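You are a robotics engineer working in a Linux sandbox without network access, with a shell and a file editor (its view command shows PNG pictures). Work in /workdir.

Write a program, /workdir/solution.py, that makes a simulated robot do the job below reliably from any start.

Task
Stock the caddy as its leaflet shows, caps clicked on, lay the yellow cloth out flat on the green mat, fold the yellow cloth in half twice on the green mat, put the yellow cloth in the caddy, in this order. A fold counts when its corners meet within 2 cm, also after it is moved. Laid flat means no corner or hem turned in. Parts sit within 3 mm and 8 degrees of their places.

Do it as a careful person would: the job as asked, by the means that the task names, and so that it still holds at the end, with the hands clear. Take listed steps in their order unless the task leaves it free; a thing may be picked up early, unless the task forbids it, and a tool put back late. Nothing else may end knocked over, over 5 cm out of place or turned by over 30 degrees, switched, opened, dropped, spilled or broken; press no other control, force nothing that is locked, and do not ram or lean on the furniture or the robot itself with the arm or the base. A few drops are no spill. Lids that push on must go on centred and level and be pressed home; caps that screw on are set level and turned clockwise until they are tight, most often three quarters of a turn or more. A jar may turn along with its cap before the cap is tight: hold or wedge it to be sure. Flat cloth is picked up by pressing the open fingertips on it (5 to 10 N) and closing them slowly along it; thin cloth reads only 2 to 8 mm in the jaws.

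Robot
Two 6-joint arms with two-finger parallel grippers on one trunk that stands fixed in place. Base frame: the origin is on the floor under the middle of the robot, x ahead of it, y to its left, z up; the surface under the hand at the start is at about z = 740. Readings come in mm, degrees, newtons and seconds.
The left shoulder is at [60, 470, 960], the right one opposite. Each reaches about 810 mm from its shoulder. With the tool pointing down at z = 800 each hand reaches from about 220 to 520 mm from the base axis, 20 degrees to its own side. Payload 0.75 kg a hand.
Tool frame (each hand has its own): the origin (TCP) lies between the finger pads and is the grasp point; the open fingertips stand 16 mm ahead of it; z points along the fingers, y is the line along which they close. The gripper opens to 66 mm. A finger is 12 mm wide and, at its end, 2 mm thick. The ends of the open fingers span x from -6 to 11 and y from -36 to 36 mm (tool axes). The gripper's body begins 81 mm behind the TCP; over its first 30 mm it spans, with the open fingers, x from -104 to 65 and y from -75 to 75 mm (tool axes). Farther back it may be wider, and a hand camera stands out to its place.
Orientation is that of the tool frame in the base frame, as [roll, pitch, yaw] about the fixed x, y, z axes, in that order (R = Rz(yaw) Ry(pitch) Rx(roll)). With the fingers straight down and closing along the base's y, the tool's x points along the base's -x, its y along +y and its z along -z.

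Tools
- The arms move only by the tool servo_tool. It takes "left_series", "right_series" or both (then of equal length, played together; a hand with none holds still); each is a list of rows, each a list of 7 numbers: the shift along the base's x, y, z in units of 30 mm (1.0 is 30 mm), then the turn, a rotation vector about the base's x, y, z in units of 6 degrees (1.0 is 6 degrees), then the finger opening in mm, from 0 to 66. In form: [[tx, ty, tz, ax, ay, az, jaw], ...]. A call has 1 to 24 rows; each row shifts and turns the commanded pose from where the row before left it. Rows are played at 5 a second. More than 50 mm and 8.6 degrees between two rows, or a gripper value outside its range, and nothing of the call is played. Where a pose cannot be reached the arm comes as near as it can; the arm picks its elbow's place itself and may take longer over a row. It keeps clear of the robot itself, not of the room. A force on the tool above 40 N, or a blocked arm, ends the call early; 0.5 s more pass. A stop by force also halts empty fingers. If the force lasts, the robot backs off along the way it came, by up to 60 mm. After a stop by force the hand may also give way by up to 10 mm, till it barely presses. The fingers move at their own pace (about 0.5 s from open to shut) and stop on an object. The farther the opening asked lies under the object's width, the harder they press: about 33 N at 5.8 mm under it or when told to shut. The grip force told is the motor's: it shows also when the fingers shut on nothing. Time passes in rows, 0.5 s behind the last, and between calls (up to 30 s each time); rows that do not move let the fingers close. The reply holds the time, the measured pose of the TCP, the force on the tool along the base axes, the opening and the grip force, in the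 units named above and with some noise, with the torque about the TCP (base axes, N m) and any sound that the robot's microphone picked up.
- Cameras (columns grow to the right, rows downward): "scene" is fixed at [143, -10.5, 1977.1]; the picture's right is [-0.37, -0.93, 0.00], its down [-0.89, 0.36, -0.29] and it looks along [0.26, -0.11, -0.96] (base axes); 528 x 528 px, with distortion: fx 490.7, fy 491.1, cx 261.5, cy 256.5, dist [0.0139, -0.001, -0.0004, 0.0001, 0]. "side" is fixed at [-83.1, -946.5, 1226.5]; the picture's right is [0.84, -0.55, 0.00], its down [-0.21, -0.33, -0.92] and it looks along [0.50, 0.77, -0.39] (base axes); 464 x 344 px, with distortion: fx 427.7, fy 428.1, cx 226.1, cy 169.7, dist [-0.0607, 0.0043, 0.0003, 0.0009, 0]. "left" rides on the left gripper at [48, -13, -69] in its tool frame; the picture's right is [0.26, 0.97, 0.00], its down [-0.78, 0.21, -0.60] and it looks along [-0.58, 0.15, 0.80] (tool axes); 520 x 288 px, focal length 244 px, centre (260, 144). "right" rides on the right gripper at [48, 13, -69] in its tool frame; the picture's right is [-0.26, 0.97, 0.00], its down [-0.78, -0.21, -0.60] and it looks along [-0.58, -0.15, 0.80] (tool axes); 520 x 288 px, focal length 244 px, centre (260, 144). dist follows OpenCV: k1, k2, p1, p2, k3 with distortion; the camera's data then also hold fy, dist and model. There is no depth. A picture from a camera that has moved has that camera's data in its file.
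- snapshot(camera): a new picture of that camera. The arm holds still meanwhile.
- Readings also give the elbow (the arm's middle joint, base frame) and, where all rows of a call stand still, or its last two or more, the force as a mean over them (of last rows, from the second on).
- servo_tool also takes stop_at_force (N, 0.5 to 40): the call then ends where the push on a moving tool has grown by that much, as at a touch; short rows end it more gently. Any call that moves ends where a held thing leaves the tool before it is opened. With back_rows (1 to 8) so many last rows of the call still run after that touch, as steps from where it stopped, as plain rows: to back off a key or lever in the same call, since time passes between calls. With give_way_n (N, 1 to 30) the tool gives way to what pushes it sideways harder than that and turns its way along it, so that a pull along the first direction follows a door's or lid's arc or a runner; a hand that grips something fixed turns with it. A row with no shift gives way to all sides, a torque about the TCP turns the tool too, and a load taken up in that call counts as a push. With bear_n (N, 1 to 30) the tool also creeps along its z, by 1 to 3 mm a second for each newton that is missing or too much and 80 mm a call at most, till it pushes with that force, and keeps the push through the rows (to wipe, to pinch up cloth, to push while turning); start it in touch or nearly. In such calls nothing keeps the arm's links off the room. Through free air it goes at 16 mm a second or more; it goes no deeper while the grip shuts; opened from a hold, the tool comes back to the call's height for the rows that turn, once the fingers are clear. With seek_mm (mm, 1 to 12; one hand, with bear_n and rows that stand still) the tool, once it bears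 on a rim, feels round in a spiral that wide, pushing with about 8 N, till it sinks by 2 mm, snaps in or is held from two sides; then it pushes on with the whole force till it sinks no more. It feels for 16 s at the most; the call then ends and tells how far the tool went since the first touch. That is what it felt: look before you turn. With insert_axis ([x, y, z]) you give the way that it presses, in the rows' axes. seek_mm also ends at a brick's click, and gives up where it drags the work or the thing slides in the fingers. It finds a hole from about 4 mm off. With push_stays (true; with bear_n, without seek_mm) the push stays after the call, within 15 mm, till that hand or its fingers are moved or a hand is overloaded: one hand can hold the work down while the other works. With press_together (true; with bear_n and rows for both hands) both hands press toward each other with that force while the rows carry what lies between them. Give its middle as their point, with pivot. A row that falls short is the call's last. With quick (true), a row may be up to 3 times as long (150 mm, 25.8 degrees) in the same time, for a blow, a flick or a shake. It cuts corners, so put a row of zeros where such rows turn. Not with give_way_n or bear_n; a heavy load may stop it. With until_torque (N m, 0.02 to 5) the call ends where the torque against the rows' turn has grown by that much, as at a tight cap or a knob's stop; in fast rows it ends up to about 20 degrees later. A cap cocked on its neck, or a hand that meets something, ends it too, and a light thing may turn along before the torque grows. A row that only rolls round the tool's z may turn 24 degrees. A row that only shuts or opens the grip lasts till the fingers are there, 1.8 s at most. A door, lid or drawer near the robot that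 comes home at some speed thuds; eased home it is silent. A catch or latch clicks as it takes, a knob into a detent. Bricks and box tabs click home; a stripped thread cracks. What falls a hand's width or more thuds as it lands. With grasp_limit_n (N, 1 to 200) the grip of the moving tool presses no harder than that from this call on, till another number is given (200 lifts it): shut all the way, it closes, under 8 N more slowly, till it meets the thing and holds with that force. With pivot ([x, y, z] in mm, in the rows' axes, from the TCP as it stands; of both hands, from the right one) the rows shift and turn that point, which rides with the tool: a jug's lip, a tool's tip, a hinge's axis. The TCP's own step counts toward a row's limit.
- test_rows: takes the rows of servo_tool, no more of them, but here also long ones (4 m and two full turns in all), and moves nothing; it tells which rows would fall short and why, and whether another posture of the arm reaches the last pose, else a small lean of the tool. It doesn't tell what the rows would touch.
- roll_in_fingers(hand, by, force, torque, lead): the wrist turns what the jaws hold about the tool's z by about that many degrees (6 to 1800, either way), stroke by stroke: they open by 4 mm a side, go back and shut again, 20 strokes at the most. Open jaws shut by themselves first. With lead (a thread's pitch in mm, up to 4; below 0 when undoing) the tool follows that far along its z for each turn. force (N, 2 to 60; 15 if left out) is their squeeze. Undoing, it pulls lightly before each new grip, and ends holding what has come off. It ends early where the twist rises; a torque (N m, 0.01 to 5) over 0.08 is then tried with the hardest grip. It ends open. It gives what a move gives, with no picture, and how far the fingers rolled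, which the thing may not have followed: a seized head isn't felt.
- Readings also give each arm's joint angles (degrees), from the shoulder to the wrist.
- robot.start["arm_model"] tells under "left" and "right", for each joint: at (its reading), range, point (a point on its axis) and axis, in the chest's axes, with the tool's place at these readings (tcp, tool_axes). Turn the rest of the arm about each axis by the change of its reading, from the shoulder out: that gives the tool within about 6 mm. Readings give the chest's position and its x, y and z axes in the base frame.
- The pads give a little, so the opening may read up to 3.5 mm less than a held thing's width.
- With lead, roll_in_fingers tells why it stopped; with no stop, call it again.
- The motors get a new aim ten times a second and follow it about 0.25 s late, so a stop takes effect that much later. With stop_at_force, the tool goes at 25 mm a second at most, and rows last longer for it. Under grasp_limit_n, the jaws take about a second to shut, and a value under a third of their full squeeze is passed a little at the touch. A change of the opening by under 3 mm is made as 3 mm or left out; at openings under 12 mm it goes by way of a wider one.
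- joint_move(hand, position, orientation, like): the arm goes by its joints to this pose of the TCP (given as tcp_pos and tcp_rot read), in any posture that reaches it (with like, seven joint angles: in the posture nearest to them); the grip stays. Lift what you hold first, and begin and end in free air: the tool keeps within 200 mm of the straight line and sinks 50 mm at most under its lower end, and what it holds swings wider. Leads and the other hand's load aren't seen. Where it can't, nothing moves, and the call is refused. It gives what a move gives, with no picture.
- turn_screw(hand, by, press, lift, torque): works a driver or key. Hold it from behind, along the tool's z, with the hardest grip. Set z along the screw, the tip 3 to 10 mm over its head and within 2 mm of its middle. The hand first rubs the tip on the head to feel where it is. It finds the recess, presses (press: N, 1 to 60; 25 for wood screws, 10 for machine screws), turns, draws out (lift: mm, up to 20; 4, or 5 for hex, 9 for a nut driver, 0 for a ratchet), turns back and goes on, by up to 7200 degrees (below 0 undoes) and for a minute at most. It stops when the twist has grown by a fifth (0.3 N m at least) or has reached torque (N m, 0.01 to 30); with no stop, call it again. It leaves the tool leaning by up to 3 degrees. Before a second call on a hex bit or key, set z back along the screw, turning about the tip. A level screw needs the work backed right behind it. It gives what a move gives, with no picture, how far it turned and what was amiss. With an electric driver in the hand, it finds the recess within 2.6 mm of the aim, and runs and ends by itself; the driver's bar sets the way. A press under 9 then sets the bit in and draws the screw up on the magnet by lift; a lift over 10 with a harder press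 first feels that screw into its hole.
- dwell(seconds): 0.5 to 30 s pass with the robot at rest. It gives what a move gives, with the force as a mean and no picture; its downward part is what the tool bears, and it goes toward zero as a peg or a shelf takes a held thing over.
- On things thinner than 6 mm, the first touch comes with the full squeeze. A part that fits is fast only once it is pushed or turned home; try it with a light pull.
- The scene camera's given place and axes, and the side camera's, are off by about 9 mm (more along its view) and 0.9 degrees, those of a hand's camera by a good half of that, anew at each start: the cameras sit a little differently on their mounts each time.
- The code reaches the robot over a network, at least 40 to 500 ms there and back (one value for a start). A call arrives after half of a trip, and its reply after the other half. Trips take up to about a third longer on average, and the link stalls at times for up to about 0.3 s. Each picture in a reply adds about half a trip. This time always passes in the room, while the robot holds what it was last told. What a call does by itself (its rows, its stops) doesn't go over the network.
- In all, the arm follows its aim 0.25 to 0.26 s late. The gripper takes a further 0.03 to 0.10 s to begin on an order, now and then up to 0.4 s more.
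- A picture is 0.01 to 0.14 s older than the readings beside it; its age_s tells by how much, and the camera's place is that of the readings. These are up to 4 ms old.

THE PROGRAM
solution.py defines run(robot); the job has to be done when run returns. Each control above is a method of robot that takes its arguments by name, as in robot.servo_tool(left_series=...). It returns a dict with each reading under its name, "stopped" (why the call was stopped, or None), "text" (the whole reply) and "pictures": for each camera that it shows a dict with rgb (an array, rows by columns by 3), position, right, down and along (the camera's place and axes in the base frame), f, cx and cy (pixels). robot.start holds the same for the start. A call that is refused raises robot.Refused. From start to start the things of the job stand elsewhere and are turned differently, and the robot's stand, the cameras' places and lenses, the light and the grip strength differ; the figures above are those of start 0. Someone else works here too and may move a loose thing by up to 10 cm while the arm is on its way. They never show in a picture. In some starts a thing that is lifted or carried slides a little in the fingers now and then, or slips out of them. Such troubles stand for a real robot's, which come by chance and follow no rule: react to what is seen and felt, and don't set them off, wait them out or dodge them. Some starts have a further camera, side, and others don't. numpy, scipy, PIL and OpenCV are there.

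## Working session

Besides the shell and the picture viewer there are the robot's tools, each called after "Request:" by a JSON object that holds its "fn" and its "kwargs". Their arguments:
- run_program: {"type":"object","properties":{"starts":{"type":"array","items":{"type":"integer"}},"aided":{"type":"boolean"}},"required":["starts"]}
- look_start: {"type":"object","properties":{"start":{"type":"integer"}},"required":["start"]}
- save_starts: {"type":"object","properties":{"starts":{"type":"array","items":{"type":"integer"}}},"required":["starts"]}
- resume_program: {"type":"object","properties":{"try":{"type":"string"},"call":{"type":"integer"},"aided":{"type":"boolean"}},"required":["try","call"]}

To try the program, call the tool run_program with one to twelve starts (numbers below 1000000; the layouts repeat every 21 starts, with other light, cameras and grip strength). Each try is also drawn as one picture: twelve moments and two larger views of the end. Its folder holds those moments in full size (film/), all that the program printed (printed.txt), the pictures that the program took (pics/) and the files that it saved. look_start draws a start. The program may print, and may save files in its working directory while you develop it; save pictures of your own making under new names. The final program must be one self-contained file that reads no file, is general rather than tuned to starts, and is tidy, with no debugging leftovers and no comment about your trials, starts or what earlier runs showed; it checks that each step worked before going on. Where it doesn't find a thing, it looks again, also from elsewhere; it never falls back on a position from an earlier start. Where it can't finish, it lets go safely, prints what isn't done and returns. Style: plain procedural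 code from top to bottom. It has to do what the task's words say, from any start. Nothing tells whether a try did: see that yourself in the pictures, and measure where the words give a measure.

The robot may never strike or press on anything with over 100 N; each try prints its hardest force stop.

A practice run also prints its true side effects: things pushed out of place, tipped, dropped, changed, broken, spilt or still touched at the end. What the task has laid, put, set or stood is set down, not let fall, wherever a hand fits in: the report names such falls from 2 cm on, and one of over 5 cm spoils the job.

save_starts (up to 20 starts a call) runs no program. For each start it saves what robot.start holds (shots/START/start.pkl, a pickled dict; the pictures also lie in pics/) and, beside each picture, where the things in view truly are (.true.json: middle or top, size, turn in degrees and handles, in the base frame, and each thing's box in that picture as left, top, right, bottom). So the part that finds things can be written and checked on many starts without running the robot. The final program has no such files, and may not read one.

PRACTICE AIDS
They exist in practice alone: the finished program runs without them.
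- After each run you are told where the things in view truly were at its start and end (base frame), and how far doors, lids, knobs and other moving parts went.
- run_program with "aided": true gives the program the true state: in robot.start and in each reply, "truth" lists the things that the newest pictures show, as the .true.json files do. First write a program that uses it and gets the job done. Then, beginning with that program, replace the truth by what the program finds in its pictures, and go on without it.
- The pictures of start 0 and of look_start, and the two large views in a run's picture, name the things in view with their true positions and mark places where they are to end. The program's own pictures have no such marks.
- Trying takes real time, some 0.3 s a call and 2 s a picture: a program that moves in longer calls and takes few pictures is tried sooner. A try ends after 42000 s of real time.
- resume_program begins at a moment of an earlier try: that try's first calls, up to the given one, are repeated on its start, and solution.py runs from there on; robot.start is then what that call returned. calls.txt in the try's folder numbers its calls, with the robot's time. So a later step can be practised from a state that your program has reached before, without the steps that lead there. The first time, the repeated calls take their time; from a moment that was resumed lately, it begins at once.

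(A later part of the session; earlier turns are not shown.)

```bash
cd /workdir && wc -l src/*.py && ls
```

```text
   275 src/calib.py
    96 src/cam.py
   341 src/cloth.py
   443 src/fold.py
   105 src/kin.py
    40 src/main.py
   175 src/motion.py
   205 src/parts.py
   499 src/stock.py
    45 src/survey.py
  2224 total
b.sh
build.py
cal1.pkl
cal1.py
cal2.py
cal3.py
cq.py
cs.py
cv.py
dev.py
devlog.py
e1.py
e2.py
e3.py
e4.py
ed.py
err.txt
exp
fing.py
fing2.py
flat.pkl
fz.py
kc.py
kz.py
lint.py
lv.py
m2.py
mkcal.py
mont.py
ms.py
nf.py
offl.py
ov.py
pads.pkl
pics
pol.py
reg.py
replay.py
rs.py
runs
sh.py
shots
solution.py
src
src_050
src_053
start0
surveys.pkl
t1.py
t10.py
t11.py
t12.py
t13.py
t14.py
t15.py
t16.py
t17.py
t18.py
t19.py
t2.py
t20.py
t21.py
t22.py
t23.py
t24.py
t25.py
t26.py
t27.py
t28.py
t29.py
t3.py
t30.py
t31.py
t32.py
t33.py
t34.py
t4.py
t40.py
t41.py
t42.py
t43.py
t44.py
t45.py
t46.py
t47.py
t48.py
t49.py
t5.py
t50.py
t51.py
t52.py
t53.py
t54.py
t55.py
t56.py
t57.py
t58.py
t59.py
t6.py
t60.py
t61.py
t62.py
t63.py
t64.py
t65.py
t66.py
t67.py
t68.py
t69.py
t7.py
t70.py
t8.py
t9.py
two.sh
v
v.sh
```

```bash
cd /workdir && cat src/cloth.py
```

```text
# ---------------------------------------------------------------- seeing the cloth

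SIDE = 294.0
CELL = 1.5
LEFTWARD = {"left": 1, "right": -1}
HEAPED, FLAT = (2, 12, 24, 36), (2,)  # the heights at which the cloth is looked for


def learn_scene():
    """Puts the scene camera right on the caddy, and finds the mat's front edge with it."""
    raw = look("scene")
    fits = [fitted_to_caddy(view, (6, 4, 2.5)) for view in aimed_at_caddy(raw, 2.5, 3)]
    view = max(fits, key=lambda fit: len(fit[1][0]))[0]
    S["model"]["scene"] = np.r_[turn_vector(raw["R"].T @ view["R"]), raw["R"].T @ (view["t"] - raw["t"])]
    learn_colour_cast("scene", [view])
    xs, ys = S["caddy"][0] + np.arange(-330, -140), S["caddy"][1] + np.arange(-100, 400, 20)
    places = np.dstack([*np.meshgrid(xs, ys), np.full((len(ys), len(xs)), TABLE)])
    mat = ndimage.minimum_filter1d(sample(mat_colour(view), project(view, places)) > 0.5, 9)
    S["front"] = np.percentile([xs[row.argmax()] - 4 for row in mat if row.any()], 30)
    dbg("scene", S["model"]["scene"], [len(f[1][0]) for f in fits], S["front"], S["caddy"])


def on_mat(depth, aside):
    """The place on the mat so far behind its front edge and so far left of the caddy's middle."""
    return np.array([S["front"] + depth, S["caddy"][1] + aside, TABLE])


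def cloth_chart(views, middle, heights, reach=330):
    """The table seen from above round a place: which cells hold the cloth, and where the first cell lies.

    A cell holds it if, at one of the heights, no view shows the mat there and one shows cloth; two must higher up."""
    steps = np.arange(-reach, reach, CELL)
    places = np.dstack([*np.meshgrid(middle[0] + steps, middle[1] + steps), np.full((len(steps),) * 2, TABLE)])
    maps = [np.dstack([(1 + colour_map(view, colour)) * view["free"] for colour in ("cloth", "mat")]).astype(np.float32)
            for view in views]
    cloth = 0
    for height in heights:
        seen = np.sort([cv2.remap(both, project(view, places + height * UP).astype(np.float32), None, cv2.INTER_LINEAR) - 1
                        for view, both in zip(views, maps)], 0)[-2:]
        agreed = seen[-1 if height == heights[0] else 0, ..., 0]
        cloth = np.maximum(cloth, np.minimum(agreed, 1 - seen[-1, ..., 1]))
    labels, count = ndimage.label(ndimage.binary_closing((cloth > 0.35) & (places[..., 0] > S["front"]), iterations=2))
    largest = 1 + np.argmax(np.bincount(labels.ravel(), minlength=2)[1:])
    return ndimage.binary_fill_holes(labels == largest), places[0, 0]


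def depth_map(chart):
    """A function that tells how far points lie inside the cloth's outline."""
    depth = CELL * (ndimage.distance_transform_edt(chart[0]) - ndimage.distance_transform_edt(~chart[0]))
    return lambda points: sample(depth, (points - chart[1])[..., :2] / CELL, -99.0)


def area_of(chart):
    """The cloth's outline as a share of its whole area."""
    return chart[0].sum() * (CELL / SIDE)**2


def middle_of(chart):
    return chart[1] + CELL * at(ndimage.center_of_mass(chart[0])[::-1], 0)


def outline_of(chart):
    """Points 2 mm apart round the cloth, anticlockwise."""
    contour = max(cv2.findContours(chart[0].astype(np.uint8), cv2.RETR_EXTERNAL, cv2.CHAIN_APPROX_NONE)[0], key=len)
    points = chart[1] + CELL * np.c_[ndimage.gaussian_filter1d(contour[::-1, 0] + 0.0, 1, axis=0, mode="wrap"), np.zeros(len(contour))]
    way = np.r_[0, np.cumsum(np.linalg.norm(np.diff(points, axis=0), axis=1))]
    return np.column_stack([np.interp(np.arange(0, way[-1], 2), way, column) for column in points.T])


def tips_of(outline):
    """The outline's points that stick out: index, and how unlike a clean corner each is."""
    def arms(reach):
        return [(np.roll(outline, k, 0) - outline) / np.linalg.norm(np.roll(outline, k, 0) - outline, axis=1)[:, None]
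                for k in (-reach, reach)]

    angles = [np.degrees(np.arctan2(np.cross(a, b)[:, 2], (a * b).sum(1))) % 360 for a, b in map(arms, (7, 14, 26))]
    sharpness = (angles[0] + angles[1]) / 2
    found = np.flatnonzero((sharpness == ndimage.minimum_filter1d(sharpness, 25, mode="wrap")) & (sharpness < 166))
    return [(i, np.mean([max(angle[i] - 97, 0.6 * (87 - angle[i]), 0) for angle in angles])) for i in found]


def rectangle_of(outline):
    """The corners, anticlockwise, of the four straight sides that fit an outline, and how far each lies off it."""
    corners = np.c_[cv2.boxPoints(cv2.minAreaRect(outline[:, :2].astype(np.float32))), np.full(4, TABLE)]
    corners = corners[np.argsort([heading(corner - corners.mean(0)) for corner in corners])]
    for width in (25, 8):
        lines = []
        for a, b in zip(corners, np.roll(corners, -1, 0)):
            share, off = (outline - a) @ (b - a) / np.sum((b - a)**2), np.cross(unit(b - a), outline - a)[:, 2]
            near = (np.abs(share - 0.5) < 0.44) & (np.abs(off) < width)
            slope, start = np.polyfit(share[near], off[near], 1) if near.sum() > 15 else (0, 0)
            ends = [[*(end + by * np.cross(UP, unit(b - a)))[:2], 1] for end, by in ((a, start), (b, start + slope))]
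            lines.append(np.cross(*ends))
        meets = np.cross(np.roll(lines, 1, 0), lines)
        corners = np.c_[meets[:, :2] / meets[:, 2:], np.full(4, TABLE)]
    rim = np.vstack([np.linspace(a, b, 60, endpoint=False) for a, b in zip(corners, np.roll(corners, -1, 0))])
    gaps = np.linalg.norm(rim[:, None] - outline, axis=2)
    return corners, max(gaps.min(1).max(), gaps.min(0).max())


def sides_of(corners):
    return np.linalg.norm(np.roll(corners, -1, 0) - corners, axis=1)


def overlook(hand, middle):
    """The cost and pose for a hand's camera to have the whole cloth in view between the fingers, from its own side."""
    camera, options = camera_in_tool(hand), []
    for azimuth in range(26, 111, 14):
        for lean in range(-8, 21, 7):
            for distance in (400, 450, 500):
                R = tool_frame(-azimuth * LEFTWARD[hand], lean)
                aim = middle - R @ [30, 24 * LEFTWARD[hand], 0]
                pose = pose_with(camera["t"] + distance * camera["R"][:, 2], aim, R)
                options.append((strain(hand, pose) + abs(azimuth - 82) / 5 + abs(lean) / 3 + abs(distance - 480) / 12, pose))
    return min(options, key=lambda option: option[0])


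def find_cloth():
    """Looks at the cloth with the scene camera and the hands' cameras. Returns the views and its middle."""
    swing(PARKED, OPEN)
    views = [look("scene")]
    for search in (None, on_mat(200, 300), on_mat(200, 560), on_mat(170, 0)):
        if search is not None:
            hand = "left" if search[1] > S["caddy"][1] + 100 else "right"
            views.append(look_from(hand, overlook(hand, search)[1]))
        chart = cloth_chart(views, on_mat(250, 270), (10,), 520)
        if area_of(chart) > 0.05:
            break
    else:
        raise Stuck("the cloth is nowhere to be seen")
    middle = middle_of(chart)
    for _ in range(2):
        options = {hand: overlook(hand, middle) for hand in HANDS}
        hands = [hand for hand in HANDS if options[hand][0] < 150]
        swing({hand: options[hand][1] if hand in hands else PARKED[hand] for hand in HANDS}, OPEN)
        views += [look(hand) for hand in hands]
        aimed, middle = middle, middle_of(cloth_chart(views, middle, (10,)))
        if np.linalg.norm(middle - aimed) < 14:
            break
    return views, middle


def shows_cloth(places):
    """The share of these places at which the scene camera sees the cloth."""
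    view = look("scene")
    return sample(colour_map(view, "cloth"), project(view, places)).mean()


def has_moved(views, middle, hands):
    """True if these hands' cameras now see bare mat where the views showed the cloth."""
    before = ndimage.binary_erosion(cloth_chart(views, middle, HEAPED)[0], iterations=7)
    now = cloth_chart(views + [look(hand) for hand in hands], middle, HEAPED)[0]
    dbg("lost", round((before & ~now).sum() * CELL**2))
    return (before & ~now).sum() * CELL**2 > 400


# ---------------------------------------------------------------- handling the cloth

FINGERTIP = np.array([5.0, 0, TIP])
PINCH_OPENING = 50.0
SHUT = 1.0  # the opening asked for on cloth: a harder squeeze would crease it
GRIPPER = np.vstack(gripper_pieces(PINCH_OPENING))
LEVEL_HOLD = {hand: tool_frame(-87 * side, 6) for hand, side in LEFTWARD.items()}  # for an edge held from left to right


def tip_pose(place, azimuth, lean):
    """The pose that puts the lowest part of the fingers' ends at a place."""
    return pose_with(FINGERTIP + [np.clip(lean / 3, -5, 5), 0, 0], place, tool_frame(azimuth, lean))


def tip_of(hand):
    p, R = tool_pose(hand)
    return p + R @ FINGERTIP


def holds(hand):
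    return SHUT + 0.6 < reading(hand, "gripper_width") < 25


def effort(hand, pose):
    """How awkward a pose is for an arm, and how near the stocked caddy: 0 when easy, over 100 when out of the question."""
    cost = strain(hand, pose) + 6 * max(0, joints_at(hand, pose)[1] - 63)
    return cost if cost > 100 else cost + 12 * max(0, 10 - clearance(GRIPPER @ pose[1].T + pose[0]))


def stance(hand, places, azimuth):
    """How awkward it is to have the fingertips at these places with this azimuth, and the best lean for it."""
    return min((lean / 4 + max(effort(hand, tip_pose(place, azimuth, lean)) for place in places), lean) for lean in range(0, 41, 5))


def peer_at(target, wanted):
    """A close look at a place, as nearly along a direction as an arm can manage; None if neither can."""
    options = []
    for hand, azimuth, lean, distance in product(HANDS, range(-150, 151, 15), range(-35, 26, 10), (200, 250, 310)):
        camera, R = camera_in_tool(hand), tool_frame(azimuth, lean)
        pose = pose_with(camera["t"] + distance * camera["R"][:, 2], target, R)
        options.append((70 * np.linalg.norm(R @ camera["R"][:, 2] - unit(wanted)) + distance / 8 + strain(hand, pose), hand, pose))
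    cost, hand, pose = min(((cost + effort(hand, pose), hand, pose) for cost, hand, pose in sorted(options, key=lambda o: o[0])[:60]),
                           key=lambda option: option[0])
    dbg("  peer", hand, round(cost), pose[0].round(), (pose[1] @ camera_in_tool(hand)["R"][:, 2]).round(1), round(np.linalg.norm(pose[0] - target)))
    if cost > 200:
        return None
    swing({other: PARKED[other] for other in HANDS if other != hand})
    swing({hand: carried_up(hand, pose)}, OPEN)
    go(hand, pose, rest=1)
    view = look(hand)
    go(hand, carried_up(hand, pose))
    return view


def carried_up(hand, pose):
    return at(pose[0], max(pose[0][2], 900)), pose[1]


def keep_apart(poses):
    """True if the two grippers keep clear of each other at these poses."""
    clouds = [GRIPPER[::3] @ R.T + p for p, R in poses.values()]
    return np.linalg.norm(clouds[0][:, None] - clouds[1], axis=2).min() > 45


def hover(poses, opening):
    return swing({hand: shifted(pose, 110 * UP) for hand, pose in poses.items()}, opening)


def touch_down(poses, force):
    """Brings the fingertips down on the cloth and has them bear on it. False if something was in the way."""
    return all(follow({hand: [shifted(pose, height * UP)] for hand, pose in poses.items()}, step=26)
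               for height in (28, 10, 1)) and press(poses, force)


def lift_off(hands, by=110):
    follow({hand: [shifted(tool_pose(hand), by * UP)] for hand in hands}, step=30)


def close_on_cloth(hands):
    """Closes the fingers slowly and gently. True if all these hands then hold something."""
    jaws = np.arange(SHUT, max(S["jaw"][hand] for hand in hands) - 3, 4)[::-1]
    send({hand: np.array([[*(-0.004 * UP), 0, 0, 0, jaw] for jaw in jaws]) for hand in hands}, grasp_limit_n=12)
    still(hands, [SHUT] * 2)
    dbg("pinch", [(h, tip_of(h), reading(h, "gripper_width")) for h in hands])
    return all(holds(hand) for hand in hands)


def pinch(poses, force=7):
    """Presses the open fingertips on the cloth at these poses and closes them along it. True if all hold it."""
    return touch_down(poses, force) and close_on_cloth(poses)


def shift_with_fingers(hand, shift, jaws, **options):
    """Shifts the tool evenly, keeping its push, while the fingers go through these openings."""
    pose, q = tool_pose(hand), true_joints(hand)
    shares = np.linspace(0, 1, len(jaws) + 1)[1:]
    rows = rows_for(hand, [joints_at(hand, shifted(pose, share * shift), q) for share in shares], S["push"][hand])
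    rows[:, 6], S["jaw"][hand] = jaws, jaws[-1]
    send({hand: rows}, **options)


def let_go(hands, opening=34, rise=110):
    """Opens the fingers and draws them back along their own line."""
    still(hands, np.linspace(12, opening, 4))
    follow({hand: [shifted(tool_pose(hand), -25 * tool_pose(hand)[1][:, 2])] for hand in hands}, step=14)
    lift_off(hands, rise)


def slide(strokes, force=6):
    """Presses shut fingertips on the cloth and draws it along. A stroke is a list of places for a hand."""
    starts = {}
    for hand, stroke in strokes.items():
        (cost, lean), azimuth = min((stance(hand, stroke, radial(hand, stroke[0]) + by), radial(hand, stroke[0]) + by)
                                    for by in (0, 25, -25, 50, -50))
        if cost < 150:
            starts[hand] = tip_pose(stroke[0], azimuth, lean)
    if starts and hover(starts, 0):
        if touch_down(starts, force):
            follow({hand: [shifted(tool_pose(hand), place - strokes[hand][0]) for place in strokes[hand][1:]] for hand in starts},
                   step=8, push=-force * UP)
            dbg("slid", [(h, tip_of(h) - strokes[h][-1]) for h in starts])
        lift_off(starts)


def held_line():
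    """The middle of the line between both hands' fingertips, the yaw square to it, and half its length."""
    left, right = tip_of("left"), tip_of("right")
    return (left + right) / 2, wrap(heading(left - right) - 90), np.linalg.norm(left - right) / 2


def stretch():
    """Draws the hands apart until the cloth between them holds them back."""
    for step in range(16):
        _, yaw, before = held_line()
        done = follow({hand: [shifted(tool_pose(hand), 7 * side * towards(yaw + 90))] for hand, side in LEFTWARD.items()})
        half = held_line()[2]
        if not done or step and half - before < 4.5 or half > 0.62 * SIDE:
            break
    dbg("stretched", step, round(2 * half))


def carried(hand, place, R):
    """A pose with the fingertips at a place, tipped away from the shoulder as far as the arm's reach asks."""
    across = np.cross(towards(radial(hand, place)), UP)
    for by in range(0, 60, 2):
        pose = pose_with(FINGERTIP, place, turn(by * across) @ R)
        if wrist_span(hand, pose) < 578:
            break
    return pose


def line_poses(middle, yaw, half, frames=LEVEL_HOLD):
    """Poses for both hands at the ends of a line (its middle, the yaw square to it, half its length), tipped clear of each other."""
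    for by in range(0, 46, 3):
        poses = {hand: carried(hand, middle + side * half * towards(yaw + 90), turn(-side * by * towards(yaw)) @ frames[hand])
                 for hand, side in LEFTWARD.items()}
        if keep_apart(poses):
            break
    return poses


def carry(stations, step=28):
    """Leads both hands through stations, each of which has a pose for either."""
    return follow({hand: [station[hand] for station in stations] for hand in HANDS}, step=step)


def trail(end, direction, length, tilt=0, run_up=0):
    """The way, with the fingers' tilt, that lays down what hangs so far from the fingertips and ends at a place.

    Over the run-up only the hem touches and is drawn along."""
    return [(end - back * direction + height * UP, share * tilt) for back, height, share in (
        (1.1 * length + run_up, length + 25, 0), (1.08 * length + run_up, length, 0), (0.88 * length, 0.82 * length, 0.3),
        (0.45 * length, 0.34 * length + 8, 0.8), (0.18 * length, 0.1 * length + 16, 1), (0, 20, 1))]


def set_down(hands):
    """Lowers whatever these hands hold of the cloth onto the mat, and lets go."""
    for hand in hands:
        if holds(hand):
            (_, R), tip, goal = tool_pose(hand), tip_of(hand), on_mat(150, 280 + 70 * LEFTWARD[hand])
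            if tip[2] > TABLE + 30:
                go(hand, *[carried(hand, at(goal, z), tool_frame(radial(hand, goal), 0)) for z in (max(tip[2], TABLE + 150), TABLE + 35)], step=28)
        let_go([hand])
        swing({hand: PARKED[hand]}, OPEN)
```

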